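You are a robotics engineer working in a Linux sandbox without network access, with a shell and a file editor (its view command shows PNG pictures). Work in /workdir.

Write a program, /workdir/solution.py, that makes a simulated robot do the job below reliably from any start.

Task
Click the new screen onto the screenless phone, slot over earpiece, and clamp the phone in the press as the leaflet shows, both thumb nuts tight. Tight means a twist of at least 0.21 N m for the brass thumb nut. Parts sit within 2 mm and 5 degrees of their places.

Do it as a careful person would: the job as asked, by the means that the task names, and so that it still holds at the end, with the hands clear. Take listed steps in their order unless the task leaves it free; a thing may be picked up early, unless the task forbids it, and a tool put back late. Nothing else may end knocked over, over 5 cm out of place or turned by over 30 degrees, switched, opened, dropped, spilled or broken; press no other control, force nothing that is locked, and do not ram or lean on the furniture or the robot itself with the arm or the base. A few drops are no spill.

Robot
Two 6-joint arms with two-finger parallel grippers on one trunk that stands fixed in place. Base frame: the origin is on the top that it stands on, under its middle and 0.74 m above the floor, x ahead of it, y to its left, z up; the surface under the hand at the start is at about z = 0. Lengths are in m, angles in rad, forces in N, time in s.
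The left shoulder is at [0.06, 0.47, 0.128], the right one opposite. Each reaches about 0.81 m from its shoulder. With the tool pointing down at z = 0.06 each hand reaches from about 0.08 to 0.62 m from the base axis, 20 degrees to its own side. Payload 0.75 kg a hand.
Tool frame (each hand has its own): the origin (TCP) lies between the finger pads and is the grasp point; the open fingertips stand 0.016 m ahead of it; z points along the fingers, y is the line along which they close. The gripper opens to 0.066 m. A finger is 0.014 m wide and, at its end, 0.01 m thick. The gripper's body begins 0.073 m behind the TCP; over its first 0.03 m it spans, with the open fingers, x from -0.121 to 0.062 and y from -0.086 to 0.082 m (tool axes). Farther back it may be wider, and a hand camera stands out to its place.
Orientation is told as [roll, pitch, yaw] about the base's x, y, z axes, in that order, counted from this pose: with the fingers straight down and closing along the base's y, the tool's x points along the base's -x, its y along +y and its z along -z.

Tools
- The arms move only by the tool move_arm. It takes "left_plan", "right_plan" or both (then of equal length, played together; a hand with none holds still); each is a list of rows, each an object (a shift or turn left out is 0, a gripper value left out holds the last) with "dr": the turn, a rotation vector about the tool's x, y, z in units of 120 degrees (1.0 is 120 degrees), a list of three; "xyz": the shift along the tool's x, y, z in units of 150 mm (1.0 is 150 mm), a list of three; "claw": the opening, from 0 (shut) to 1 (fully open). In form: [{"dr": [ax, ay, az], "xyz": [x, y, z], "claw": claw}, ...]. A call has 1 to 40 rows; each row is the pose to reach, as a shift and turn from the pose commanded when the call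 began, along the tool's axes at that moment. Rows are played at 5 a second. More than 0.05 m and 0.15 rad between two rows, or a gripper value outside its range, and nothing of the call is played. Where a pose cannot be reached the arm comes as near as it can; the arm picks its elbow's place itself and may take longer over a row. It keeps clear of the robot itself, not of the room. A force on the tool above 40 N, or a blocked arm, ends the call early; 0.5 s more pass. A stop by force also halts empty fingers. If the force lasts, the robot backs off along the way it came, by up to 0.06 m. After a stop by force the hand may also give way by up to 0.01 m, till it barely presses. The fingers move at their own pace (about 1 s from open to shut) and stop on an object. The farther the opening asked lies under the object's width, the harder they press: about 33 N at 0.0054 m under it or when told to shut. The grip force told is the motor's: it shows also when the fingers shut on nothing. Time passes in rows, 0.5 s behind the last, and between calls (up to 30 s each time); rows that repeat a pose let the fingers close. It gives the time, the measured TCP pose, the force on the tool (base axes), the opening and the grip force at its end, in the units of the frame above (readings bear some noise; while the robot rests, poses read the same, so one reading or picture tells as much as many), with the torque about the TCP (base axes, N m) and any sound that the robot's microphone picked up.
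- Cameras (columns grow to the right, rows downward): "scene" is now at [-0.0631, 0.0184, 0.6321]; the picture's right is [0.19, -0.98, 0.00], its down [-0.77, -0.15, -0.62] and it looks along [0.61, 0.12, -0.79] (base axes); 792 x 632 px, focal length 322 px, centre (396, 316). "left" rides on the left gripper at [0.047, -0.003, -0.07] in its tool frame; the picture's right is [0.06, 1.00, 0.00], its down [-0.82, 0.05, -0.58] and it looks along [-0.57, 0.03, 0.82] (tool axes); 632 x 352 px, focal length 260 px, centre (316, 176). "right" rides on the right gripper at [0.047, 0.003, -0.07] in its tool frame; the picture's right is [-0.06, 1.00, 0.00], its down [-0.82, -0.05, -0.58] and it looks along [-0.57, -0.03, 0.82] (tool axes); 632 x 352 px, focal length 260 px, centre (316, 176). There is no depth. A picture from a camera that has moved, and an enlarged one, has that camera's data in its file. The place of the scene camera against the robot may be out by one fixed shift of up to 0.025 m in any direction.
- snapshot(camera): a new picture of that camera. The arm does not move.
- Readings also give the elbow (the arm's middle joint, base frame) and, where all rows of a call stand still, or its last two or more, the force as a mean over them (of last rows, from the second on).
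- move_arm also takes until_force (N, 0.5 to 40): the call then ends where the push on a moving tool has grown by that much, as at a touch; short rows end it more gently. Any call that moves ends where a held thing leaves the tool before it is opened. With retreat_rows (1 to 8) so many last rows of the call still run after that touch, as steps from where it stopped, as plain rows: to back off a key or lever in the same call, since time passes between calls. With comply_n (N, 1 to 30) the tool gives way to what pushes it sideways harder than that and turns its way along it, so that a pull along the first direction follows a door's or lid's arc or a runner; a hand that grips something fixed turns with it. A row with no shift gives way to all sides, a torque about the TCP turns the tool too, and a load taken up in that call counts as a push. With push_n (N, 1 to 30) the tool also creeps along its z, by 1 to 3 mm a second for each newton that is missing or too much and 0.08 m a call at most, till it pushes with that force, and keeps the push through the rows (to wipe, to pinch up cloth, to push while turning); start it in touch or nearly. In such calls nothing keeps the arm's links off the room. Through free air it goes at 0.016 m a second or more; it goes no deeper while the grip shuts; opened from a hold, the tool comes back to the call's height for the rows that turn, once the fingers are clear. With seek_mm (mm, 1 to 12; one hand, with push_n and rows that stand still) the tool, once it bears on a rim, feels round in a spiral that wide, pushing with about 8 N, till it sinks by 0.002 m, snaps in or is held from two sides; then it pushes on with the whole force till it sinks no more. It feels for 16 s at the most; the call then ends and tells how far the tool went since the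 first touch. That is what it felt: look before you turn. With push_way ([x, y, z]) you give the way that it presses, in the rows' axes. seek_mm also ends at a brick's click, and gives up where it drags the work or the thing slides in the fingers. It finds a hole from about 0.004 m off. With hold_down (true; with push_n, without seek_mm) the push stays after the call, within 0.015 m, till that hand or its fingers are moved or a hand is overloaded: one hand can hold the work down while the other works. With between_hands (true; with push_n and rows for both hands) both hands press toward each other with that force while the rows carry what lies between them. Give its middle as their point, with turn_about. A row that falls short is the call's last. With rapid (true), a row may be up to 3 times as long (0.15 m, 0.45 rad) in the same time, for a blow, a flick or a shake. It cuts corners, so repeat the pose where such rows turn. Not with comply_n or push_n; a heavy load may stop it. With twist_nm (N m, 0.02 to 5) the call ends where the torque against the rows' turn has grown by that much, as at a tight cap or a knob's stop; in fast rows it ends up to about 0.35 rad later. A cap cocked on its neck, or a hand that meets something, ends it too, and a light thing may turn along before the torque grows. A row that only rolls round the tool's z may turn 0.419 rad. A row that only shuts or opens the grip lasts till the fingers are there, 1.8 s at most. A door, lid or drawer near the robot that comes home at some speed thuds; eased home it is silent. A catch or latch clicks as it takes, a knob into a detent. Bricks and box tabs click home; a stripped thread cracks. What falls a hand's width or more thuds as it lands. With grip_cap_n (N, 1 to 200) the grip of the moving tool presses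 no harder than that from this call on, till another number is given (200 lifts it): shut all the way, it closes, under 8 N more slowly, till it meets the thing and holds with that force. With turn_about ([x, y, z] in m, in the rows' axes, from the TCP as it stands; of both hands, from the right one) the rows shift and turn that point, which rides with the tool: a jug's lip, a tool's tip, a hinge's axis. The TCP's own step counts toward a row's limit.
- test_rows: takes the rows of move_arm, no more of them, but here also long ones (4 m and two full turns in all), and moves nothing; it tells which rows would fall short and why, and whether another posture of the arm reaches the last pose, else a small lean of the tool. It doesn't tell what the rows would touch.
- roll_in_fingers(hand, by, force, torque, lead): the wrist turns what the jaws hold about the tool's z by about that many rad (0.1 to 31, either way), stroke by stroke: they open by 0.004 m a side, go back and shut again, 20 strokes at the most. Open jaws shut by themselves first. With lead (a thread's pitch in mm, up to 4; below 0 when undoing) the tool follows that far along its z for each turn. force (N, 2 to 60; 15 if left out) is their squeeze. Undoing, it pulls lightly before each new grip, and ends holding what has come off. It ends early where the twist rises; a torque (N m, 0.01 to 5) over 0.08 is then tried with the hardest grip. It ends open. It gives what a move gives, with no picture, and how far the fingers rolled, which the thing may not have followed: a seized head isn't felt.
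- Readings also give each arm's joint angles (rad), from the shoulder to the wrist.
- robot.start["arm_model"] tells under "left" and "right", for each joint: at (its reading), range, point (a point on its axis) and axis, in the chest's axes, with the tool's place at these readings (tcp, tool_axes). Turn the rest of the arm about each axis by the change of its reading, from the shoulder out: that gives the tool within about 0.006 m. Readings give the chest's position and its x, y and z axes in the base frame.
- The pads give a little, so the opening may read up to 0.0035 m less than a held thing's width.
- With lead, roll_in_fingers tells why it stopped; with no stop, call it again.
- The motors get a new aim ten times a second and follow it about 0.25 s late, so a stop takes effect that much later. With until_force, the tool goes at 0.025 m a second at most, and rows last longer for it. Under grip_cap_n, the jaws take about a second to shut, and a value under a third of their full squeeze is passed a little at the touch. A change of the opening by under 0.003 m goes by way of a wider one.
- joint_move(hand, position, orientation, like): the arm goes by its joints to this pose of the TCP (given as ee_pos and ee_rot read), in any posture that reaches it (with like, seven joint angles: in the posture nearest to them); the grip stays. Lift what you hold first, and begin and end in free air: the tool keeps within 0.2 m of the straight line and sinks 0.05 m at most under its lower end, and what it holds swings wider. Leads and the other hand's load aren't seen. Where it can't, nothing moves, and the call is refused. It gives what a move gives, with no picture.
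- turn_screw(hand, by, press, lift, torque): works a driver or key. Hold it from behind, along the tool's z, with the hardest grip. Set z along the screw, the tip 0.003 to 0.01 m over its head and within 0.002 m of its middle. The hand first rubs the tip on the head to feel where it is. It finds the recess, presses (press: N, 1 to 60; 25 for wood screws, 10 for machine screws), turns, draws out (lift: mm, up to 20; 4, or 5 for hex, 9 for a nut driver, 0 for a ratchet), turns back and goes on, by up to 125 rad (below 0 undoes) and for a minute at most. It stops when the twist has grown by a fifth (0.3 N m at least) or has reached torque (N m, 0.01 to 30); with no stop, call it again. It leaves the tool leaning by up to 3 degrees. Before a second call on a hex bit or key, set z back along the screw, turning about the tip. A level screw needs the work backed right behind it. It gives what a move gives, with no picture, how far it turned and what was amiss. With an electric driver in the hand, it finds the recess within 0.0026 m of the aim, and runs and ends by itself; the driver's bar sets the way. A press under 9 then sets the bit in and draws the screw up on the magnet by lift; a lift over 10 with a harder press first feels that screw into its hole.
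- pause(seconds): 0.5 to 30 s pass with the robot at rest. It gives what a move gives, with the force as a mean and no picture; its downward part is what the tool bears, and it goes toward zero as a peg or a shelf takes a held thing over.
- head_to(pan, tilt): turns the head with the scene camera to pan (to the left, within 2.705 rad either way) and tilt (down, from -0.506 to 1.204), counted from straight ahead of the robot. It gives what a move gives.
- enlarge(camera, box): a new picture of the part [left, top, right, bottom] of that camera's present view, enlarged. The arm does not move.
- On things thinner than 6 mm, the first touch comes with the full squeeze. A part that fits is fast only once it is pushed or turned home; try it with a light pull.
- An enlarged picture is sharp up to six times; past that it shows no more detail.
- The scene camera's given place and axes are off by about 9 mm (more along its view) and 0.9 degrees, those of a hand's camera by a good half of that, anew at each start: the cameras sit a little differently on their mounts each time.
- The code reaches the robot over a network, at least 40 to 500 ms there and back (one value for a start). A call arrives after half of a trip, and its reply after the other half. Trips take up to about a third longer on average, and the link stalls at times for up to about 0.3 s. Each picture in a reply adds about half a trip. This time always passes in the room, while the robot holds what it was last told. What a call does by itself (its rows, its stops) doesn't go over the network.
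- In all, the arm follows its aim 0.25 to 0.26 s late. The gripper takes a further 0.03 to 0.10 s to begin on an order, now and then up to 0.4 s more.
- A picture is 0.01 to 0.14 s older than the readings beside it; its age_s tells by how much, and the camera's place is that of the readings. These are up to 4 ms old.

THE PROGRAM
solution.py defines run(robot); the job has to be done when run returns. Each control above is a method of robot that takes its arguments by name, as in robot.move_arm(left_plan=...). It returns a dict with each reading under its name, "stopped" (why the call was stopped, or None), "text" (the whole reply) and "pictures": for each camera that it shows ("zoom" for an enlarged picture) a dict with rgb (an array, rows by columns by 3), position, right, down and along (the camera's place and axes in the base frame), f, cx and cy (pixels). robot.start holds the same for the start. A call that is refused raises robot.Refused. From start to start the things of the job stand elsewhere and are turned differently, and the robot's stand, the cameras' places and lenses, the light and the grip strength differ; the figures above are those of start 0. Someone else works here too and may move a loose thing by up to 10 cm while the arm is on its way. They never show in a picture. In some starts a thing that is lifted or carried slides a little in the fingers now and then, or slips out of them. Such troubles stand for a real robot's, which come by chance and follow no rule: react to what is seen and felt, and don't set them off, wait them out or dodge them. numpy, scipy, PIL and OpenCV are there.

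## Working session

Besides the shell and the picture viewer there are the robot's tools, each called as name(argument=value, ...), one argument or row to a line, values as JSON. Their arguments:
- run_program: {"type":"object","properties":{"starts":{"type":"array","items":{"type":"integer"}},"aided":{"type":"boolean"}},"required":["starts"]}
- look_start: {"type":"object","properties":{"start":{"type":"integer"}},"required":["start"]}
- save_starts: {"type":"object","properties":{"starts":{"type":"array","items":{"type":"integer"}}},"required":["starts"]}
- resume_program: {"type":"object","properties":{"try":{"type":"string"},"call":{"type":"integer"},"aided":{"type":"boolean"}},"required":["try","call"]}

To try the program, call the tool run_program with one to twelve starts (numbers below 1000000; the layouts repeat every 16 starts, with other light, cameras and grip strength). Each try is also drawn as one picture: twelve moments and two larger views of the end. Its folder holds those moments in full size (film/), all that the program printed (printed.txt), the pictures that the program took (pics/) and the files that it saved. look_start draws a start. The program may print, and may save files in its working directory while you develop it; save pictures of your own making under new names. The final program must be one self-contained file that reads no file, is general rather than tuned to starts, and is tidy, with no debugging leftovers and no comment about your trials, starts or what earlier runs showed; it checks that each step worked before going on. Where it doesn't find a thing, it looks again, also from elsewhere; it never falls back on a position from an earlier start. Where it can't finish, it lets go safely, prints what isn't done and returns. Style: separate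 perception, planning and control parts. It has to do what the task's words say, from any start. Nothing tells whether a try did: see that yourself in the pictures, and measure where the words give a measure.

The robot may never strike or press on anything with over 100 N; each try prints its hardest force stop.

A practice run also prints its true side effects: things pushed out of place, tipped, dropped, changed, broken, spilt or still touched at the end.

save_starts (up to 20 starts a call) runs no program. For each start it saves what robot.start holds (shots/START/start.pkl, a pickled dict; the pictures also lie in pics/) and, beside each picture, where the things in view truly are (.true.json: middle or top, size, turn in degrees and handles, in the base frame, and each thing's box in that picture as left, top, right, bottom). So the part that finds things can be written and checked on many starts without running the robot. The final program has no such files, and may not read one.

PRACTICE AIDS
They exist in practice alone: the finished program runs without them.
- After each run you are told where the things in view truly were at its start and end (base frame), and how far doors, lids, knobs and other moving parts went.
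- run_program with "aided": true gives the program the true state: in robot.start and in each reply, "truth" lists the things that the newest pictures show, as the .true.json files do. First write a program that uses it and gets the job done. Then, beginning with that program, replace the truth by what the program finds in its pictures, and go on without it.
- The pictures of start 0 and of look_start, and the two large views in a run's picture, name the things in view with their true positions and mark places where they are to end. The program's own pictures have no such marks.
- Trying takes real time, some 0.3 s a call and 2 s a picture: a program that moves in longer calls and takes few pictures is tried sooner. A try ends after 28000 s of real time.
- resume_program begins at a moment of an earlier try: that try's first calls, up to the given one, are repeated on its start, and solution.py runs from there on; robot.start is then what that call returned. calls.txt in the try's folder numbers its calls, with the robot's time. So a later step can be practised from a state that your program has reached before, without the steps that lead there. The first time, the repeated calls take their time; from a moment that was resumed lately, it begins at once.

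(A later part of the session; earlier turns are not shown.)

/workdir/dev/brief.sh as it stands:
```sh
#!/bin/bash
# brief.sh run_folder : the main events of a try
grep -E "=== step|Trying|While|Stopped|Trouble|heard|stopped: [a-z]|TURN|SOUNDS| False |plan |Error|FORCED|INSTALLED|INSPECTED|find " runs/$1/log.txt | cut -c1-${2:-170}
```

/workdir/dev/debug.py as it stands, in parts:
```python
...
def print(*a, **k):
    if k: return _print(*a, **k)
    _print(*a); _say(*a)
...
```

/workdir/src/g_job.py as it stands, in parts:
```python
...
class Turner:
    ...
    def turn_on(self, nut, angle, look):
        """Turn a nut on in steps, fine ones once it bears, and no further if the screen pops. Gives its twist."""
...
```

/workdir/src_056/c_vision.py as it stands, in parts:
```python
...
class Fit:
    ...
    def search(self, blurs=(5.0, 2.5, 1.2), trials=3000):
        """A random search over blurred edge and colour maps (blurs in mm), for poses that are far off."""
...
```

run_program(
  starts=[618,619,620,621,622,623,624,625,626,627],
)

```text
start 618: the program ran to its end; ended at 692 s after 428 calls; force stops 0; side effects: none; picture: runs/057_start618/film.png
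truly, at the start (base frame, m): green phone mould middle [0.255, 0.185, 0.016], turned 4.0 degrees; screenless pink phone middle [0.169, -0.178, 0.018], turned -111.0 degrees; black press pad middle [0.347, 0.371, 0.018], turned -100.0 degrees; red pressure plate middle [0.428, 0.358, 0.019], turned -100.0 degrees; new white screen middle [0.249, -0.209, 0.015], turned -111.0 degrees; brass thumb nut middle [0.415, 0.117, 0.008], turned -27.0 degrees; brass thumb nut middle [0.426, -0.16, 0.008], turned 171.0 degrees; grey screen mat middle [0.234, -0.227, 0.007], turned -111.0 degrees; grey press mat middle [0.345, 0.372, 0.007], turned -100.0 degrees; screen press leaflet middle [0.632, 0.032, 0.133], turned -94.0 degrees
truly, at the end (base frame, m): green phone mould middle [0.32, 0.059, 0.02], turned -90.0 degrees; screenless pink phone middle [0.32, 0.059, 0.025], turned -90.0 degrees; black press pad middle [0.32, 0.06, 0.033], turned -90.0 degrees; red pressure plate middle [0.32, 0.06, 0.042], turned -90.0 degrees; new white screen middle [0.32, 0.059, 0.028], turned -90.0 degrees; brass thumb nut middle [0.32, 0.144, 0.055], turned -78.0 degrees; brass thumb nut middle [0.32, -0.024, 0.055], turned 82.0 degrees; grey press mat middle [0.345, 0.372, 0.007], turned -100.0 degrees; grey screen mat middle [0.234, -0.227, 0.007], turned -111.0 degrees
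The screen is on and clamped. The nuts withstood 0.37 and 0.36 N m.
SOUNDS ['snap', 'pop', 'snap', 'pop', 'snap'] calls 428 real 995

start 619: the program ran to its end; ended at 694 s after 414 calls; force stops 0; side effects: none; picture: runs/057_start619/film.png
truly, at the start (base frame, m): green phone mould middle [0.345, -0.065, 0.02], turned 139.0 degrees; screenless pink phone middle [0.216, -0.298, 0.018], turned -97.0 degrees; black press pad middle [0.292, 0.269, 0.018], turned -82.0 degrees; red pressure plate middle [0.373, 0.28, 0.019], turned -82.0 degrees; new white screen middle [0.301, -0.309, 0.015], turned -97.0 degrees; brass thumb nut middle [0.442, 0.062, 0.008], turned -99.0 degrees; brass thumb nut middle [0.517, -0.26, 0.008], turned -77.0 degrees; screen press leaflet middle [0.618, 0.032, 0.133], turned -103.0 degrees; grey press mat middle [0.29, 0.269, 0.007], turned -82.0 degrees; grey screen mat middle [0.29, -0.33, 0.007], turned -97.0 degrees
truly, at the end (base frame, m): green phone mould middle [0.32, -0.04, 0.02], turned -90.0 degrees; screenless pink phone middle [0.32, -0.04, 0.025], turned -90.0 degrees; black press pad middle [0.32, -0.04, 0.033], turned -90.0 degrees; red pressure plate middle [0.32, -0.04, 0.042], turned -90.0 degrees; new white screen middle [0.32, -0.04, 0.028], turned -90.0 degrees; brass thumb nut middle [0.32, 0.044, 0.055], turned 176.0 degrees; brass thumb nut middle [0.32, -0.124, 0.055], turned 77.0 degrees; grey screen mat middle [0.29, -0.33, 0.007], turned -97.0 degrees; grey press mat middle [0.29, 0.269, 0.007], turned -82.0 degrees
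The screen is on and clamped. The nuts withstood 0.30 and 0.39 N m.
SOUNDS ['snap'] calls 414 real 992

start 620: the program ran to its end; ended at 743 s after 400 calls; force stops 0; side effects: none; picture: runs/057_start620/film.png
truly, at the start (base frame, m): green phone mould middle [0.182, 0.28, 0.014], turned 62.0 degrees; screenless pink phone middle [0.221, -0.282, 0.018], turned -62.0 degrees; black press pad middle [0.318, 0.263, 0.018], turned -107.0 degrees; red pressure plate middle [0.397, 0.239, 0.019], turned -107.0 degrees; new white screen middle [0.297, -0.242, 0.015], turned -62.0 degrees; brass thumb nut middle [0.414, -0.282, 0.012], turned 45.0 degrees; brass thumb nut middle [0.31, -0.342, 0.012], turned 93.0 degrees; grey screen mat middle [0.301, -0.265, 0.007], turned -62.0 degrees; grey press mat middle [0.316, 0.264, 0.007], turned -107.0 degrees; screen press leaflet middle [0.61, 0.028, 0.133], turned -90.0 degrees
truly, at the end (base frame, m): green phone mould middle [0.27, 0.009, 0.02], turned 90.0 degrees; screenless pink phone middle [0.271, 0.009, 0.025], turned -90.0 degrees; black press pad middle [0.269, 0.01, 0.033], turned -90.0 degrees; red pressure plate middle [0.27, 0.01, 0.042], turned -90.0 degrees; brass thumb nut middle [0.27, 0.094, 0.055], turned 17.0 degrees; brass thumb nut middle [0.27, -0.074, 0.055], turned 18.0 degrees; grey screen mat middle [0.301, -0.265, 0.007], turned -62.0 degrees; grey press mat middle [0.316, 0.264, 0.007], turned -107.0 degrees
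The screen is on and clamped. The nuts withstood 0.37 and 0.37 N m.
SOUNDS ['snap', 'pop', 'snap'] calls 400 real 966

start 621: the program ran to its end; ended at 841 s after 404 calls; force stops 0; side effects: none; picture: runs/057_start621/film.png
truly, at the start (base frame, m): green phone mould middle [0.084, 0.23, 0.015], turned -150.0 degrees; screenless pink phone middle [0.149, -0.255, 0.018], turned -76.0 degrees; black press pad middle [0.262, 0.291, 0.018], turned -105.0 degrees; red pressure plate middle [0.342, 0.27, 0.019], turned -105.0 degrees; new white screen middle [0.232, -0.234, 0.015], turned -76.0 degrees; brass thumb nut middle [0.396, 0.048, 0.008], turned -173.0 degrees; brass thumb nut middle [0.363, -0.009, 0.008], turned 33.0 degrees; screen press leaflet middle [0.573, -0.028, 0.133], turned -88.0 degrees; grey press mat middle [0.26, 0.292, 0.007], turned -105.0 degrees; grey screen mat middle [0.23, -0.257, 0.007], turned -76.0 degrees
truly, at the end (base frame, m): green phone mould middle [0.27, 0.01, 0.02], turned -90.0 degrees; screenless pink phone middle [0.269, 0.009, 0.025], turned -90.0 degrees; black press pad middle [0.271, 0.011, 0.033], turned -90.0 degrees; red pressure plate middle [0.27, 0.009, 0.042], turned -90.0 degrees; new white screen middle [0.269, 0.009, 0.028], turned -90.0 degrees; brass thumb nut middle [0.27, 0.094, 0.055], turned 111.0 degrees; brass thumb nut middle [0.27, -0.074, 0.055], turned -6.0 degrees; grey press mat middle [0.26, 0.292, 0.007], turned -105.0 degrees; grey screen mat middle [0.23, -0.257, 0.007], turned -76.0 degrees
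Trying again: the nut is not where it was.
The screen is on and clamped. The nuts withstood 0.35 and 0.40 N m.
SOUNDS ['snap', 'pop', 'snap'] calls 404 real 1052

start 622: the program ran to its end; ended at 786 s after 476 calls; force stops 0; side effects: none; picture: runs/057_start622/film.png
truly, at the start (base frame, m): green phone mould middle [0.203, 0.222, 0.015], turned -138.0 degrees; screenless pink phone middle [0.206, -0.33, 0.018], turned -95.0 degrees; black press pad middle [0.36, 0.271, 0.018], turned -78.0 degrees; red pressure plate middle [0.441, 0.288, 0.019], turned -78.0 degrees; new white screen middle [0.291, -0.337, 0.015], turned -95.0 degrees; brass thumb nut middle [0.227, -0.125, 0.008], turned -148.0 degrees; brass thumb nut middle [0.344, -0.18, 0.008], turned 59.0 degrees; grey press mat middle [0.358, 0.27, 0.007], turned -78.0 degrees; grey screen mat middle [0.281, -0.359, 0.007], turned -95.0 degrees; screen press leaflet middle [0.644, -0.054, 0.133], turned -88.0 degrees
truly, at the end (base frame, m): green phone mould middle [0.32, -0.039, 0.02], turned -90.0 degrees; screenless pink phone middle [0.32, -0.039, 0.025], turned -90.0 degrees; black press pad middle [0.32, -0.04, 0.033], turned -90.0 degrees; red pressure plate middle [0.32, -0.04, 0.042], turned -90.0 degrees; new white screen middle [0.32, -0.039, 0.028], turned -90.0 degrees; brass thumb nut middle [0.32, -0.124, 0.055], turned 141.0 degrees; brass thumb nut middle [0.32, 0.044, 0.055], turned -79.0 degrees; grey screen mat middle [0.281, -0.359, 0.007], turned -95.0 degrees; grey press mat middle [0.358, 0.27, 0.007], turned -78.0 degrees
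Trying again: the right arm was stopped in row 9 (right hand): the held thing left the tool.
The screen is on and clamped. The nuts withstood 0.37 and 0.34 N m.
SOUNDS ['snap', 'pop', 'snap', 'pop', 'snap'] calls 476 real 1063

start 623: the program ran to its end; ended at 681 s after 405 calls; force stops 0; side effects: none; picture: runs/057_start623/film.png
truly, at the start (base frame, m): green phone mould middle [0.186, 0.314, 0.015], turned -145.0 degrees; screenless pink phone middle [0.169, -0.194, 0.018], turned -107.0 degrees; black press pad middle [0.335, 0.364, 0.018], turned -84.0 degrees; red pressure plate middle [0.416, 0.372, 0.019], turned -84.0 degrees; new white screen middle [0.251, -0.219, 0.015], turned -107.0 degrees; brass thumb nut middle [0.422, 0.161, 0.008], turned 38.0 degrees; brass thumb nut middle [0.15, -0.293, 0.012], turned 35.0 degrees; grey press mat middle [0.333, 0.364, 0.007], turned -84.0 degrees; screen press leaflet middle [0.587, -0.042, 0.133], turned -98.0 degrees; grey screen mat middle [0.237, -0.237, 0.007], turned -107.0 degrees
truly, at the end (base frame, m): green phone mould middle [0.32, 0.059, 0.02], turned -90.0 degrees; screenless pink phone middle [0.321, 0.059, 0.025], turned -90.0 degrees; black press pad middle [0.321, 0.061, 0.033], turned -90.0 degrees; red pressure plate middle [0.32, 0.061, 0.042], turned -90.0 degrees; new white screen middle [0.321, 0.059, 0.028], turned -90.0 degrees; brass thumb nut middle [0.32, 0.144, 0.055], turned 1.0 degrees; brass thumb nut middle [0.32, -0.024, 0.055], turned -115.0 degrees; grey press mat middle [0.333, 0.364, 0.007], turned -84.0 degrees; grey screen mat middle [0.237, -0.237, 0.007], turned -107.0 degrees
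The screen is on and clamped. The nuts withstood 0.35 and 0.37 N m.
SOUNDS ['snap'] calls 405 real 907

start 624: the program ran to its end; ended at 709 s after 430 calls; force stops 0; side effects: none; picture: runs/057_start624/film.png
truly, at the start (base frame, m): green phone mould middle [0.169, 0.252, 0.014], turned -137.0 degrees; screenless pink phone middle [0.165, -0.232, 0.018], turned -93.0 degrees; black press pad middle [0.329, 0.379, 0.018], turned -95.0 degrees; red pressure plate middle [0.411, 0.371, 0.019], turned -95.0 degrees; new white screen middle [0.251, -0.236, 0.015], turned -93.0 degrees; brass thumb nut middle [0.141, 0.04, 0.008], turned 117.0 degrees; brass thumb nut middle [0.447, -0.216, 0.008], turned 65.0 degrees; grey press mat middle [0.327, 0.379, 0.007], turned -95.0 degrees; grey screen mat middle [0.242, -0.258, 0.007], turned -93.0 degrees; screen press leaflet middle [0.639, 0.113, 0.133], turned -84.0 degrees
truly, at the end (base frame, m): green phone mould middle [0.32, 0.06, 0.02], turned -90.0 degrees; screenless pink phone middle [0.32, 0.059, 0.025], turned -90.0 degrees; black press pad middle [0.32, 0.06, 0.033], turned -90.0 degrees; red pressure plate middle [0.32, 0.06, 0.042], turned -90.0 degrees; new white screen middle [0.32, 0.059, 0.029], turned -90.0 degrees; brass thumb nut middle [0.32, 0.144, 0.055], turned 100.0 degrees; brass thumb nut middle [0.32, -0.024, 0.055], turned -96.0 degrees; grey press mat middle [0.327, 0.379, 0.007], turned -95.0 degrees; grey screen mat middle [0.242, -0.258, 0.007], turned -93.0 degrees
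Trying again: the left arm was stopped in row 7 (left hand): the held thing left the tool.
The screen is on and clamped. The nuts withstood 0.35 and 0.36 N m.
SOUNDS ['snap', 'pop', 'snap'] calls 430 real 1012

start 625: the program ran to its end; ended at 729 s after 458 calls; force stops 0; side effects: none; picture: runs/057_start625/film.png
truly, at the start (base frame, m): green phone mould middle [0.186, 0.068, 0.006], turned 131.0 degrees; screenless pink phone middle [0.263, -0.263, 0.018], turned -93.0 degrees; black press pad middle [0.241, 0.3, 0.018], turned -92.0 degrees; red pressure plate middle [0.323, 0.297, 0.019], turned -92.0 degrees; new white screen middle [0.348, -0.268, 0.015], turned -93.0 degrees; brass thumb nut middle [0.072, -0.18, 0.008], turned -164.0 degrees; brass thumb nut middle [0.252, -0.158, 0.008], turned 43.0 degrees; grey screen mat middle [0.339, -0.29, 0.007], turned -93.0 degrees; grey press mat middle [0.239, 0.3, 0.007], turned -92.0 degrees; screen press leaflet middle [0.57, 0.109, 0.133], turned -101.0 degrees
truly, at the end (base frame, m): green phone mould middle [0.32, 0.01, 0.02], turned 90.0 degrees; screenless pink phone middle [0.321, 0.01, 0.025], turned -90.0 degrees; black press pad middle [0.319, 0.01, 0.033], turned -90.0 degrees; red pressure plate middle [0.32, 0.01, 0.042], turned -90.0 degrees; new white screen middle [0.321, 0.01, 0.028], turned -90.0 degrees; brass thumb nut middle [0.32, 0.094, 0.055], turned 69.0 degrees; brass thumb nut middle [0.32, -0.074, 0.055], turned -92.0 degrees; grey press mat middle [0.239, 0.3, 0.007], turned -92.0 degrees; grey screen mat middle [0.339, -0.29, 0.007], turned -93.0 degrees
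The screen is on and clamped. The nuts withstood 0.35 and 0.41 N m.
SOUNDS ['snap', 'pop', 'snap', 'pop', 'snap'] calls 458 real 1022

start 626: the program ran to its end; ended at 716 s after 463 calls; force stops 0; side effects: none; picture: runs/057_start626/film.png
truly, at the start (base frame, m): green phone mould middle [0.211, -0.03, 0.018], turned -68.0 degrees; screenless pink phone middle [0.233, -0.391, 0.018], turned -75.0 degrees; black press pad middle [0.292, 0.243, 0.018], turned -113.0 degrees; red pressure plate middle [0.367, 0.211, 0.019], turned -113.0 degrees; new white screen middle [0.316, -0.369, 0.015], turned -75.0 degrees; brass thumb nut middle [0.046, -0.282, 0.008], turned -72.0 degrees; brass thumb nut middle [0.418, -0.119, 0.008], turned -144.0 degrees; grey press mat middle [0.29, 0.244, 0.007], turned -113.0 degrees; grey screen mat middle [0.314, -0.393, 0.007], turned -75.0 degrees; screen press leaflet middle [0.606, -0.125, 0.133], turned -92.0 degrees
truly, at the end (base frame, m): green phone mould middle [0.27, -0.09, 0.02], turned -90.0 degrees; screenless pink phone middle [0.269, -0.09, 0.025], turned -90.0 degrees; black press pad middle [0.27, -0.09, 0.033], turned -90.0 degrees; red pressure plate middle [0.27, -0.09, 0.042], turned -90.0 degrees; new white screen middle [0.269, -0.09, 0.028], turned -90.0 degrees; brass thumb nut middle [0.27, -0.006, 0.055], turned 157.0 degrees; brass thumb nut middle [0.27, -0.174, 0.055], turned 41.0 degrees; grey screen mat middle [0.314, -0.393, 0.007], turned -75.0 degrees; grey press mat middle [0.29, 0.244, 0.007], turned -113.0 degrees
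The screen is on and clamped. The nuts withstood 0.36 and 0.32 N m.
SOUNDS ['snap'] calls 463 real 1054

start 627: the program ran to its end; ended at 766 s after 537 calls; force stops 0; side effects: none; picture: runs/057_start627/film.png
truly, at the start (base frame, m): green phone mould middle [0.075, 0.223, 0.006], turned -112.0 degrees; screenless pink phone middle [0.271, -0.11, 0.018], turned -95.0 degrees; black press pad middle [0.392, 0.443, 0.018], turned -90.0 degrees; red pressure plate middle [0.474, 0.443, 0.019], turned -90.0 degrees; new white screen middle [0.357, -0.116, 0.015], turned -95.0 degrees; brass thumb nut middle [0.113, 0.078, 0.008], turned -27.0 degrees; brass thumb nut middle [0.351, -0.217, 0.012], turned -169.0 degrees; grey screen mat middle [0.347, -0.138, 0.007], turned -95.0 degrees; grey press mat middle [0.39, 0.443, 0.007], turned -90.0 degrees; screen press leaflet middle [0.636, 0.201, 0.133], turned -91.0 degrees
truly, at the end (base frame, m): green phone mould middle [0.32, 0.159, 0.02], turned -90.0 degrees; screenless pink phone middle [0.32, 0.159, 0.025], turned -90.0 degrees; black press pad middle [0.32, 0.16, 0.033], turned -90.0 degrees; red pressure plate middle [0.32, 0.16, 0.042], turned -90.0 degrees; new white screen middle [0.32, 0.159, 0.028], turned -90.0 degrees; brass thumb nut middle [0.32, 0.244, 0.055], turned -73.0 degrees; brass thumb nut middle [0.32, 0.076, 0.055], turned 79.0 degrees; grey press mat middle [0.39, 0.443, 0.007], turned -90.0 degrees; grey screen mat middle [0.347, -0.138, 0.007], turned -95.0 degrees; screen press leaflet middle [0.636, 0.201, 0.133], turned -91.0 degrees
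Trying again: the left arm was stopped in row 5 (left hand): the held thing left the tool.
The screen is on and clamped. The nuts withstood 0.30 and 0.37 N m.
SOUNDS ['snap', 'pop', 'snap', 'pop', 'snap'] calls 537 real 1190
```

```bash
cd /workdir; rm -rf src_057; cp -r src src_057; cat > /tmp/last.py <<'E'
import re,sys
for r in sys.argv[1:]:
    cur=[];vis=[]
    for l in open('runs/%s/log.txt'%r):
        m=re.search(r'twist (-?[\d.]+) wound (-?[\d.]+)',l)
        if m: cur.append(m.group(1))
        m=re.search(r'TURN (\d) \(([\d.]+).* ([Sp]) z',l)
        if m: vis.append((m.group(1),m.group(3),cur)); cur=[]
    print(r,len(vis))
    for v in vis[-5:]: print('   ',v[0],v[1],' '.join(v[2]))
E
python3 /tmp/last.py 057_start619 057_start626 057_start627 056_start617 056_start602 057_start622; for s in 622 624 627 626; do echo == $s; dev/brief.sh 057_start$s 150 | grep -vE "TURN|heard" | sed -n '9,60p'; done
```

```text
057_start619 11
    1 S 0.08 0.08 0.05
    0 S 0.07 0.07 0.09
    1 S 0.12 0.13 0.25 0.30 0.27 0.33 0.35
    0 S 0.28 0.26 0.30 0.27 0.17 0.11 0.17 0.27
    1 S 0.34 0.39
057_start626 15
    1 S 0.09 0.05 0.14
    0 S 0.16 0.09 0.17
    1 S 0.21 0.19 0.22 0.21 0.22 0.23 0.26 0.27 0.33 0.35
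    0 S 0.13 0.34 0.34 0.34 0.36
    1 S 0.08 0.32 0.22 0.20 0.12 0.07 0.04 0.23 0.31
057_start627 16
    0 S 0.06 0.18 0.18 0.15 0.20 0.23 0.25 0.26 0.24 0.33 0.26 0.20
    1 S 0.23 0.23 0.26 0.26 0.24 0.27 0.27 0.30 0.32 0.30 0.31 0.23 0.16 0.15
    0 S 0.32 0.30 0.19 0.17 0.10 0.01 0.19 0.34
    1 S 0.14 0.29 0.24 0.19 0.17 0.10 -0.01 0.15 0.30
    0 S 0.29 0.37
056_start617 12
    0 S 0.07 0.05 0.03
    1 p 0.08 0.10 0.19 0.24 0.27 0.32 0.08
    0 S 0.13 0.23 0.30 0.23 0.20 0.09 0.09 0.01 0.18 0.04 0.23 0.26
    1 S 0.30 0.28 0.25 0.15 0.12 0.00 0.18 0.35
    0 S 0.24 0.31 0.26 0.20 0.13 0.05 0.08 0.30
056_start602 16
    0 S 0.03 0.00 0.27 0.29 0.28 0.33 0.20 0.15 0.13 0.05
    1 S 0.14 0.24 0.20 0.13 0.06 -0.00 0.12 0.30 0.22 0.17 0.12 0.06
    0 S 0.04 0.32 0.28 0.20 0.17 0.10 0.00 0.19 0.33
    1 S 0.09 0.34 0.25 0.20 0.14 0.08 0.05 0.19 0.34
    0 S 0.34 0.23 0.23 0.14 0.13 -0.03 0.12 0.30
057_start622 15
    1 S 0.02 0.12 0.11
    0 p 0.19 0.24 0.25 0.21 0.28 0.05
    1 S 0.28 0.27 0.27 0.26 0.29 0.30 0.32 0.33 0.31 0.35
    0 S 0.37
    1 S 0.09 0.30 0.33 0.34 0.23 0.18 0.13 0.05 0.12 0.28
== 622
[ 19  118s] === step 1 put the mould on the studs
[ 19  118s] plan mould ('1.82', 'left', 'grasp', '(-0.2 0.0 14.5 | 0.0 -15.0 0.0)', 'goal', '(320.9 -36.4 14.0 | 0.0 0.0 -90.6)')
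[ 43  179s] === step 2 lay the phone in the mould
[ 43  179s] plan phone ('0.36', 'right', 'grasp', '(-4.0 0.0 11.3 | 0.0 0.0 180.0)', 'goal', '(321.4 -35.6 22.0 | 0.0 0.0 -90.6)')
[ 67  234s] === step 3 lay the screen on the phone
[ 67  234s] plan screen ('0.44', 'right', 'grasp', '(-4.0 0.0 9.3 | 0.0 0.0 180.0)', 'goal', '(321.4 -35.5 28.5 | 0.0 0.0 -90.5)')
[ 89  278s] === step 4 click the screen on
[ 97  292s] === step 5 lay the pad on
[ 97  292s] plan pad ('1.64', 'left', 'grasp', '(-0.2 0.0 14.0 | 0.0 -15.0 0.0)', 'goal', '(320.9 -36.4 29.5 | 0.0 0.0 -90.6)')
[121  344s] === step 6 lay the plate on
[121  344s] plan plate ('2.62', 'left', 'grasp', '(-0.2 0.0 15.0 | 0.0 -15.0 0.0)', 'goal', '(320.9 -36.4 37.5 | 0.0 0.0 -90.6)')
[144  407s] === step 7 run the nuts down
[144  408s] plan nut ('1.75', 'right', 'grasp', '(-4.1 0.0 19.5 | 0.0 -15.0 0.0)', 'goal', '(321.8 47.6 55.0 | 0.0 0.0 59.4)')
[144  408s] plan nut ('0.48', 'right', 'grasp', '(0.0 0.0 17.8 | 0.0 0.0 0.0)', 'goal', '(320.1 -120.4 55.0 | 0.0 0.0 29.4)')
[144  409s] plan nut ('0.20', 'right', 'grasp', '(0.0 0.0 17.8 | 0.0 0.0 0.0)', 'goal', '(320.1 -120.4 55.0 | 0.0 0.0 29.4)')
[144  410s] plan nut ('1.98', 'right', 'grasp', '(-4.1 0.0 19.5 | 0.0 -15.0 0.0)', 'goal', '(321.8 47.6 55.0 | 0.0 0.0 59.4)')
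[144  411s] plan nut ('0.20', 'right', 'grasp', '(0.0 0.0 17.8 | 0.0 0.0 0.0)', 'goal', '(320.1 -120.4 55.0 | 0.0 0.0 29.4)')
[153  433s]     move_arm stopped: stopped in row 9 (right hand): the held thing left the tool; the commanded pose is now the measured one ['stopped in
[154  435s] Trying again: the right arm was stopped in row 9 (right hand): the held thing left the tool.
[159  446s] find nut True (221.3 -118.8 -1.0 | -0.2 -0.0 0.0) f.nut:1.00/81
[162  460s] plan nut ('0.20', 'right', 'grasp', '(0.0 0.0 17.8 | 0.0 0.0 0.0)', 'goal', '(320.1 -120.4 55.0 | 0.0 0.0 29.4)')
[216  591s] plan nut ('1.98', 'right', 'grasp', '(-4.1 0.0 19.5 | 0.0 -15.0 0.0)', 'goal', '(321.8 47.6 55.0 | 0.0 0.0 59.4)')
[286  728s] === step 8 tighten the nuts
[476 1063s] SOUNDS ['snap', 'pop', 'snap', 'pop', 'snap'] calls 476 real 1063
== 624
[ 17   93s] === step 1 put the mould on the studs
[ 17   93s] plan mould ('0.53', 'left', 'grasp', '(4.0 0.0 12.8 | 0.0 0.0 0.0)', 'goal', '(317.3 55.9 14.0 | 0.0 0.0 -90.8)')
[ 41  150s] === step 2 lay the phone in the mould
[ 41  150s] plan phone ('1.89', 'right', 'grasp', '(1.6 -0.0 13.4 | 0.0 -20.0 180.0)', 'goal', '(317.3 55.7 22.0 | 0.0 0.0 -90.7)')
[ 68  214s] === step 3 lay the screen on the phone
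[ 68  214s] plan screen ('1.99', 'right', 'grasp', '(1.6 -0.0 11.4 | 0.0 -20.0 180.0)', 'goal', '(317.5 55.0 28.5 | 0.0 0.0 -90.6)')
[ 87  254s] === step 4 click the screen on
[105  299s] === step 5 lay the pad on
[105  299s] plan pad ('0.57', 'left', 'grasp', '(4.0 0.0 12.3 | 0.0 0.0 0.0)', 'goal', '(317.3 55.9 29.5 | 0.0 0.0 -90.8)')
[112  316s]     move_arm stopped: stopped in row 7 (left hand): the held thing left the tool; the commanded pose is now the measured one ['stopped in 
[113  316s] Trying again: the left arm was stopped in row 7 (left hand): the held thing left the tool.
[121  354s] find pad False (304.0 318.2 58.9 | 0.5 -0.6 -93.0) f.pad:0.52/151
[123  368s] find pad True (331.4 374.1 13.5 | -0.2 -0.2 85.9) c.pad:0.98/108
[126  382s] stack pad False {} hand moved (0.00 0.00 0.00 | 0.00 0.00 0.00) err (-0.76 1.95 -1.10 | 0.82 -0.15 -1.07)
[126  382s] plan pad ('0.56', 'left', 'grasp', '(4.0 0.0 12.3 | 0.0 0.0 0.0)', 'goal', '(317.3 55.9 29.5 | 0.0 0.0 -90.8)')
[148  430s] === step 6 lay the plate on
[148  431s] plan plate ('0.63', 'left', 'grasp', '(4.0 0.0 13.3 | 0.0 0.0 0.0)', 'goal', '(317.3 55.9 37.5 | 0.0 0.0 -90.8)')
[174  491s] === step 7 run the nuts down
[174  491s] plan nut ('0.19', 'left', 'grasp', '(0.0 0.0 17.8 | 0.0 0.0 0.0)', 'goal', '(318.4 139.8 55.0 | 0.0 0.0 -30.8)')
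[174  491s] plan nut ('1.13', 'right', 'grasp', '(0.0 0.0 17.8 | 0.0 0.0 0.0)', 'goal', '(316.2 -28.1 55.0 | 0.0 0.0 29.2)')
[174  492s] plan nut ('0.19', 'right', 'grasp', '(0.0 0.0 17.8 | 0.0 0.0 0.0)', 'goal', '(316.2 -28.1 55.0 | 0.0 0.0 29.2)')
[174  492s] plan nut ('4.57', 'right', 'grasp', '(-7.9 0.0 20.1 | 0.0 -30.0 0.0)', 'goal', '(318.4 139.8 55.0 | 0.0 0.0 74.2)')
[174  493s] plan nut ('0.19', 'left', 'grasp', '(0.0 0.0 17.8 | 0.0 0.0 0.0)', 'goal', '(318.4 139.8 55.0 | 0.0 0.0 -30.8)')
[226  624s] plan nut ('1.13', 'right', 'grasp', '(0.0 0.0 17.8 | 0.0 0.0 0.0)', 'goal', '(316.2 -28.1 55.0 | 0.0 0.0 29.2)')
[288  738s] === step 8 tighten the nuts
[430 1012s] SOUNDS ['snap', 'pop', 'snap'] calls 430 real 1012
== 627
[ 18   97s] === step 1 put the mould on the studs
[ 18   97s] plan mould ('0.94', 'left', 'grasp', '(4.0 0.0 15.8 | 0.0 0.0 0.0)', 'goal', '(319.8 160.8 14.0 | 0.0 0.0 -90.1)')
[ 44  158s] === step 2 lay the phone in the mould
[ 44  158s] plan phone ('3.32', 'left', 'grasp', '(-18.1 0.0 13.5 | 0.0 -25.0 0.0)', 'goal', '(319.4 160.1 22.0 | 0.0 0.0 -90.1)')
[ 65  209s] === step 3 lay the screen on the phone
[ 65  209s] plan screen ('5.43', 'left', 'grasp', '(-19.4 0.0 11.6 | 0.0 -30.0 0.0)', 'goal', '(319.5 160.5 28.5 | 0.0 0.0 -90.2)')
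[104  285s] === step 4 click the screen on
[128  335s] === step 5 lay the pad on
[128  336s] plan pad ('0.66', 'left', 'grasp', '(4.0 0.0 12.3 | 0.0 0.0 0.0)', 'goal', '(319.8 160.8 29.5 | 0.0 0.0 -90.1)')
[153  395s] === step 6 lay the plate on
[153  395s] plan plate ('2.53', 'left', 'grasp', '(4.0 0.0 13.3 | 0.0 0.0 0.0)', 'goal', '(319.8 160.8 37.5 | 0.0 0.0 -90.1)')
[215  545s] plan plate ('0.42', 'left', 'grasp', '(4.0 0.0 13.3 | 0.0 0.0 0.0)', 'goal', '(319.8 160.8 37.5 | 0.0 0.0 -90.1)')
[230  572s]     move_arm stopped: stopped in row 5 (left hand): the held thing left the tool; the commanded pose is now the measured one ['stopped in 
[231  573s] Trying again: the left arm was stopped in row 5 (left hand): the held thing left the tool.
[236  587s] find plate True (319.8 160.9 36.8 | 0.6 -0.2 89.7) f.plate:0.79/79
[239  597s] === step 7 run the nuts down
[239  598s] plan nut ('0.18', 'left', 'grasp', '(0.0 0.0 17.8 | 0.0 0.0 0.0)', 'goal', '(319.9 244.8 55.0 | 0.0 0.0 -15.1)')
[239  598s] plan nut ('2.16', 'right', 'grasp', '(-5.4 0.0 19.9 | 0.0 -20.0 0.0)', 'goal', '(319.7 76.8 55.0 | 0.0 0.0 59.9)')
[239  598s] plan nut ('0.18', 'left', 'grasp', '(0.0 0.0 17.8 | 0.0 0.0 0.0)', 'goal', '(319.7 76.8 55.0 | 0.0 0.0 -30.1)')
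[239  598s] plan nut None
[239  599s] plan nut ('0.18', 'left', 'grasp', '(0.0 0.0 17.8 | 0.0 0.0 0.0)', 'goal', '(319.9 244.8 55.0 | 0.0 0.0 -15.1)')
[293  708s] plan nut ('2.16', 'right', 'grasp', '(-5.4 0.0 19.9 | 0.0 -20.0 0.0)', 'goal', '(319.7 76.8 55.0 | 0.0 0.0 59.9)')
[357  844s] === step 8 tighten the nuts
[537 1190s] SOUNDS ['snap', 'pop', 'snap', 'pop', 'snap'] calls 537 real 1190
== 626
[ 18   91s] === step 1 put the mould on the studs
[ 18   92s] plan mould ('0.51', 'right', 'grasp', '(4.0 0.0 13.5 | 0.0 0.0 0.0)', 'goal', '(267.5 -86.8 14.0 | 0.0 0.0 90.0)')
[ 42  149s] === step 2 lay the phone in the mould
[ 42  152s] plan phone ('3.13', 'right', 'grasp', '(-11.4 0.0 9.6 | 0.0 30.0 180.0)', 'goal', '(267.4 -87.0 22.0 | 0.0 0.0 -89.8)')
[ 66  217s] === step 3 lay the screen on the phone
[ 66  217s] plan screen ('0.58', 'right', 'grasp', '(-4.0 0.0 9.3 | 0.0 0.0 180.0)', 'goal', '(266.8 -87.2 28.5 | 0.0 0.0 -89.7)')
[ 86  264s] === step 4 click the screen on
[ 94  279s] === step 5 lay the pad on
[ 94  279s] plan pad ('2.15', 'left', 'grasp', '(-1.6 0.0 14.4 | 0.0 -20.0 0.0)', 'goal', '(267.5 -86.8 29.5 | 0.0 0.0 -90.0)')
[126  352s] === step 6 lay the plate on
[126  353s] plan plate ('2.16', 'left', 'grasp', '(-1.6 0.0 15.4 | 0.0 -20.0 0.0)', 'goal', '(267.5 -86.8 37.5 | 0.0 0.0 -90.0)')
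[179  487s] === step 7 run the nuts down
[179  488s] plan nut ('0.34', 'right', 'grasp', '(0.0 0.0 17.8 | 0.0 0.0 0.0)', 'goal', '(267.5 -2.8 55.0 | 0.0 0.0 45.0)')
[179  490s] plan nut ('0.47', 'right', 'grasp', '(0.0 0.0 17.8 | 0.0 0.0 0.0)', 'goal', '(267.6 -170.8 55.0 | 0.0 0.0 15.0)')
[179  492s] plan nut ('0.39', 'right', 'grasp', '(0.0 0.0 17.8 | 0.0 0.0 0.0)', 'goal', '(267.6 -170.8 55.0 | 0.0 0.0 15.0)')
[179  494s] plan nut ('0.42', 'right', 'grasp', '(0.0 0.0 17.8 | 0.0 0.0 0.0)', 'goal', '(267.5 -2.8 55.0 | 0.0 0.0 45.0)')
[179  496s] plan nut ('0.34', 'right', 'grasp', '(0.0 0.0 17.8 | 0.0 0.0 0.0)', 'goal', '(267.5 -2.8 55.0 | 0.0 0.0 45.0)')
[232  639s] plan nut ('0.47', 'right', 'grasp', '(0.0 0.0 17.8 | 0.0 0.0 0.0)', 'goal', '(267.6 -170.8 55.0 | 0.0 0.0 15.0)')
[298  767s] === step 8 tighten the nuts
[463 1054s] SOUNDS ['snap'] calls 463 real 1054
```

```bash
cd /workdir; diff src_049/f_plan.py src/f_plan.py | grep -A6 -B3 "grasp_pose(nut"; grep -n "def nut_shape" -A28 src/b_shapes.py; grep -n "FINGER_TIP =\|WHEEL_MIDDLE =\|THREAD_LEAD =" src/*.py; diff src_049/g_job.py src/g_job.py | grep -n -B2 -A8 "centre_on" | head -60
cat > /tmp/cap.py <<'E'
import glob,re,sys,numpy as np
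def P(t): return [float(x) for x in t.replace('|','').split()]
for f in sorted(glob.glob('runs/04[4-7]*/log.txt')+glob.glob('runs/05[3-7]*/log.txt')):
    cur=[];z=None;out=[]
    for l in open(f):
        m=re.search(r' ([lr]) grip/take_hold/turn_on.* at \(([^)]*)\).*gap ([\d.]+)',l)
        if m: z=(m.group(1),P(m.group(2))[2],float(m.group(3)))
        m=re.search(r'twist (-?[\d.]+) wound',l)
        if m: cur.append(float(m.group(1)))
        m=re.search(r'TURN (\d) \(([\d.]+).* ([Sp]) z',l)
        if m:
            if cur and z and max(cur)>0.26 and m.group(3)=='S':
                k=int(np.argmax(np.array(cur)>0.26)); rest=cur[k:]
                skip=min(rest)<0.13 and len(rest)>3
                out.append('%s%.1f/%.1f:%.2f%s'%(*z,max(cur),'*' if skip else ' '))
            cur=[]
    if out: print(f.split('/')[1],' '.join(out[-6:]))
E
python3 /tmp/cap.py
```

```text
>         return shifted(level, np.mean(misses, axis=0))
> 
261c285
<         T = flat(*nut.world[:2, 3], PLATE_TOP, 0) @ grasp_pose(nut, 0, 0, 0, -6.5 * MM)
---
>         T = flat(*nut.world[:2, 3], PLATE_TOP, 0) @ grasp_pose(nut, 0, 0, 0, -9.5 * MM)
107:def nut_shape():
108-    """A thumb nut: a wheel with a hub under it."""
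109-    s = Shape(30, 30, 16, symmetry=0)
110-    s.ring(0, 0, 15.55, 15, 40)
111-    s.ring(0, 0, 15.55, 4.35, 16)
112-    s.ring(0, 0, 4.2, 15, 32, weight=0.6)
113-    s.ring(0, 0, 0.1, 8.7, 24)
114-    s.ring(0, 0, 0.1, 4.35, 16)
115-    s.rod(0, 0, 5, 14.5, 15, 4, 0.5)
116-    s.drum(0, 0, 4.2, 15.55, 15)
117-    s.drum(0, 0, 0.1, 4.2, 8.7)
118-    s.patches = [('brass or glare', 1, -10, 10, -10, 10)] + surround('brass or glare', 15, 15, 0.7)
119-    return s
120-
121-
122-def mat_shape(x, y, rows, half_length):
123-    """A mat with its middle at x, y, and the raised blocks on which parts are laid out."""
124-    s = Shape()
125-    s.block(x - 115, x + 115, y - 125, y + 125, 0, 4)
126-    for row in rows:
127-        s.block(-half_length, half_length, row - 21.5, row + 21.5, 0, 14)
128-    return s
129-
130-
131-def robot_shape(shoulders):
132-    """The feet of the mast and of the arms."""
133-    s = Shape()
134-    s.drum(0, 0, 0, 250, 30)
135-    s.drum(0, 0, 0, 25, 60)
src/b_shapes.py:3:THREAD_LEAD = 1.25 * MM / (2 * np.pi)
src/b_shapes.py:4:WHEEL_MIDDLE = np.array([0, 0, 9.9]) * MM
src/b_shapes.py:5:FINGER_TIP = np.array([4.0, 0, 15.8]) * MM
044_start105 l70.5/28.7:0.38  r65.6/28.8:0.37  l68.9/29.1:0.36 
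044_start106 l69.8/29.2:0.37  r70.3/29.2:0.36  l68.9/28.9:0.39 
044_start107 r69.4/28.8:0.28  l68.5/28.6:0.38  r68.7/28.9:0.35  l70.4/29.0:0.35 
044_start109 l71.3/28.6:0.33  r70.1/28.3:0.35  l71.3/29.0:0.35 
044_start110 l68.7/28.2:0.33  r69.0/28.9:0.36  l69.2/29.0:0.35 
044_start111 r69.8/28.8:0.34  l69.0/29.1:0.35  r72.3/29.1:0.36 
044_start118 r69.1/28.4:0.35  l69.0/29.2:0.36  r69.2/28.9:0.36 
044_start119 l70.4/28.8:0.38  r69.7/28.6:0.35  l68.9/29.1:0.39 
045_start208 r68.7/29.3:0.36  l69.6/29.0:0.32  r69.7/28.7:0.35*
045_start209 r69.0/29.1:0.39  l69.5/28.3:0.36  r69.7/28.9:0.39 
045_start210 r70.2/29.3:0.39  r71.3/29.0:0.35  r68.3/28.7:0.36 
045_start211 l69.8/28.3:0.40  l69.2/28.6:0.36  l70.3/28.9:0.36 
045_start212 l70.3/29.1:0.27  l70.8/28.3:0.37  l69.5/29.4:0.38  l71.0/28.4:0.36 
045_start213 r69.7/28.6:0.36  l69.9/29.1:0.37  r69.7/28.5:0.40 
045_start222 r69.2/28.4:0.37  l69.6/29.1:0.35  r69.4/28.5:0.35 
045_start228 l71.6/29.0:0.37  l72.1/28.9:0.35  l70.6/28.5:0.39 
046_start230 r69.2/28.4:0.41  l68.8/28.5:0.33  r69.0/28.6:0.37 
046_start231 r69.6/28.8:0.35  l71.0/28.9:0.37* r69.8/28.1:0.37 
046_start232 r70.5/28.5:0.40  l69.3/29.1:0.35* r68.0/28.6:0.42 
046_start233 r68.5/29.3:0.38  l69.1/28.5:0.36  r70.0/29.3:0.36 
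046_start234 l69.8/29.1:0.35  r69.1/28.6:0.35  l70.2/29.1:0.38*
046_start235 r69.9/28.6:0.31  r69.5/28.7:0.47  l69.1/28.8:0.44  r69.1/28.5:0.46 
046_start236 r69.7/28.8:0.40  l69.6/28.8:0.39  r69.6/29.0:0.46 
046_start237 l68.8/28.8:0.30  r70.5/28.9:0.39  l68.8/28.9:0.35 
046_start239 l69.1/29.2:0.30* r69.9/28.7:0.35  l68.8/29.1:0.38 
046_start243 l69.2/28.9:0.35  l69.5/28.9:0.35  l67.9/28.6:0.38 
047_start304 l71.3/28.9:0.44  r69.3/28.9:0.35  l70.9/28.8:0.35*
047_start306 r69.6/28.3:0.37  r69.0/28.8:0.35  r69.8/28.1:0.44 
047_start307 l69.9/28.3:0.32  l69.2/28.8:0.37  l70.3/29.1:0.35  l70.4/29.4:0.40 
047_start308 l70.5/29.0:0.41  l69.6/28.2:0.38  l69.8/28.4:0.36 
047_start309 r69.3/29.2:0.36  l69.2/29.1:0.35  r69.7/29.1:0.40 
047_start310 r69.4/29.4:0.27  l69.6/28.9:0.36  r71.1/28.9:0.36  l69.4/28.3:0.40 
047_start314 r70.8/28.9:0.28  l70.4/28.9:0.35  r69.9/28.4:0.38  l70.0/28.6:0.38 
047_start316 l69.2/28.4:0.27  r68.8/28.6:0.37  l69.6/28.7:0.39  r68.2/28.8:0.44 
047_start318 r70.1/28.5:0.31* r69.9/29.1:0.37  l71.8/29.1:0.35  r69.2/28.9:0.37 
053_start108 r72.1/28.3:0.37  l72.5/28.4:0.35  r71.7/28.1:0.37 
053_start308 l72.2/28.3:0.43  l72.8/28.2:0.36  l71.9/28.7:0.37 
053_start401 l73.8/28.0:0.40  r72.1/29.2:0.35  l73.8/29.1:0.39 
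053_start407 r73.9/29.0:0.38  l72.3/28.7:0.41  r73.8/29.1:0.40  l72.4/28.8:0.36  r73.2/29.2:0.42  l72.0/28.3:0.37 
053_start415 r73.0/28.8:0.31  l73.3/28.2:0.35  r73.9/29.2:0.35 
054_start108 l73.0/28.8:0.45  r72.3/28.2:0.36  l72.2/28.5:0.37  r71.8/28.9:0.34  l73.2/28.8:0.35  r71.6/28.4:0.45 
054_start308 l71.6/28.7:0.38  l73.0/28.3:0.37  l71.3/28.3:0.38  l72.7/29.0:0.33  l72.9/28.9:0.35  l71.8/28.9:0.36 
054_start401 l73.9/28.4:0.35  r71.2/29.1:0.35* l74.1/29.2:0.35  l73.2/29.1:0.35  r71.0/29.3:0.39  l73.1/29.2:0.39 
054_start505 l72.5/29.2:0.35  r72.2/28.3:0.45  r72.3/29.1:0.34  l74.0/28.2:0.35  r73.0/28.4:0.35  l73.8/28.8:0.38 
054_start510 l73.5/28.4:0.38  r72.1/29.3:0.38  l74.5/29.1:0.37  l72.8/28.5:0.37  r71.9/28.8:0.35  l72.7/28.6:0.38 
055_start600 l72.1/28.7:0.35  r73.3/28.8:0.39  l73.8/28.3:0.36 
055_start601 r72.4/28.2:0.35  l72.5/29.1:0.35  r73.1/29.0:0.38 
055_start602 r73.4/29.1:0.32* l72.4/28.2:0.34* r72.0/29.0:0.32* l73.8/28.6:0.36  r73.6/28.9:0.31* l72.2/28.5:0.34*
055_start603 r73.1/29.0:0.33  l72.7/28.7:0.35  r72.9/28.7:0.42  l74.5/28.7:0.45 
055_start604 l73.6/28.3:0.42  r73.7/28.5:0.37  l74.0/28.6:0.41 
055_start606 r72.1/29.3:0.27* l73.2/28.5:0.35  r72.5/29.1:0.36  l72.3/28.4:0.39 
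055_start607 l73.3/28.7:0.35  r72.8/28.8:0.36* l72.7/28.5:0.36 
055_start608 l72.6/28.5:0.37  r70.2/28.9:0.36  l72.8/28.8:0.36 
055_start609 r74.1/29.0:0.38  l72.6/28.9:0.37  r73.1/28.6:0.42 
056_start602 l73.4/29.3:0.33* r73.0/29.2:0.30* l72.9/28.8:0.33* r74.4/28.7:0.34* l73.3/28.6:0.34*
056_start605 r72.7/28.7:0.35  l72.1/28.6:0.38  r72.3/28.2:0.36 
056_start610 r72.9/28.5:0.31  r73.7/29.1:0.35  r73.4/29.1:0.35 
056_start611 l72.5/28.8:0.35  l72.5/29.0:0.36  l72.7/28.5:0.39 
056_start612 l73.8/28.5:0.37  l73.0/29.2:0.36  l72.2/29.0:0.39 
056_start613 l72.3/29.4:0.28  r73.5/28.7:0.41  l73.3/29.0:0.36  r72.7/28.1:0.46 
056_start614 l72.5/28.3:0.33  r72.4/29.2:0.35  l73.9/29.1:0.36 
056_start615 l71.9/28.8:0.37  r72.4/28.2:0.39  l73.0/28.4:0.40 
056_start616 l72.5/28.3:0.36  r74.3/28.2:0.37  l73.0/29.0:0.39 
056_start617 r71.7/29.3:0.30* l71.5/28.8:0.35* r73.7/29.0:0.31*
057_start618 r75.0/28.1:0.39  l72.4/28.4:0.37  r73.2/29.0:0.36 
057_start619 r73.5/28.7:0.35  l72.1/29.0:0.30* r73.3/28.4:0.39 
057_start620 r72.9/28.9:0.30  l72.7/29.2:0.37  r73.1/28.3:0.37 
057_start621 r73.4/28.5:0.38  l72.0/29.1:0.35  r73.0/29.2:0.40 
057_start622 l73.5/28.2:0.35  r71.9/28.8:0.37  l73.1/28.9:0.34*
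057_start623 r71.1/28.6:0.38  l72.0/28.8:0.35  r72.0/28.7:0.37 
057_start624 l70.7/29.2:0.37  r72.8/29.2:0.35  l71.1/28.8:0.36*
057_start625 l73.2/28.3:0.38  r71.9/29.0:0.35  l73.7/29.1:0.41 
057_start626 r72.5/28.5:0.35  r72.5/29.1:0.36  r73.7/29.0:0.32*
057_start627 l73.6/28.7:0.33  l72.7/28.7:0.32  l74.2/28.2:0.34* l73.6/28.5:0.30* l72.1/29.4:0.37 
```

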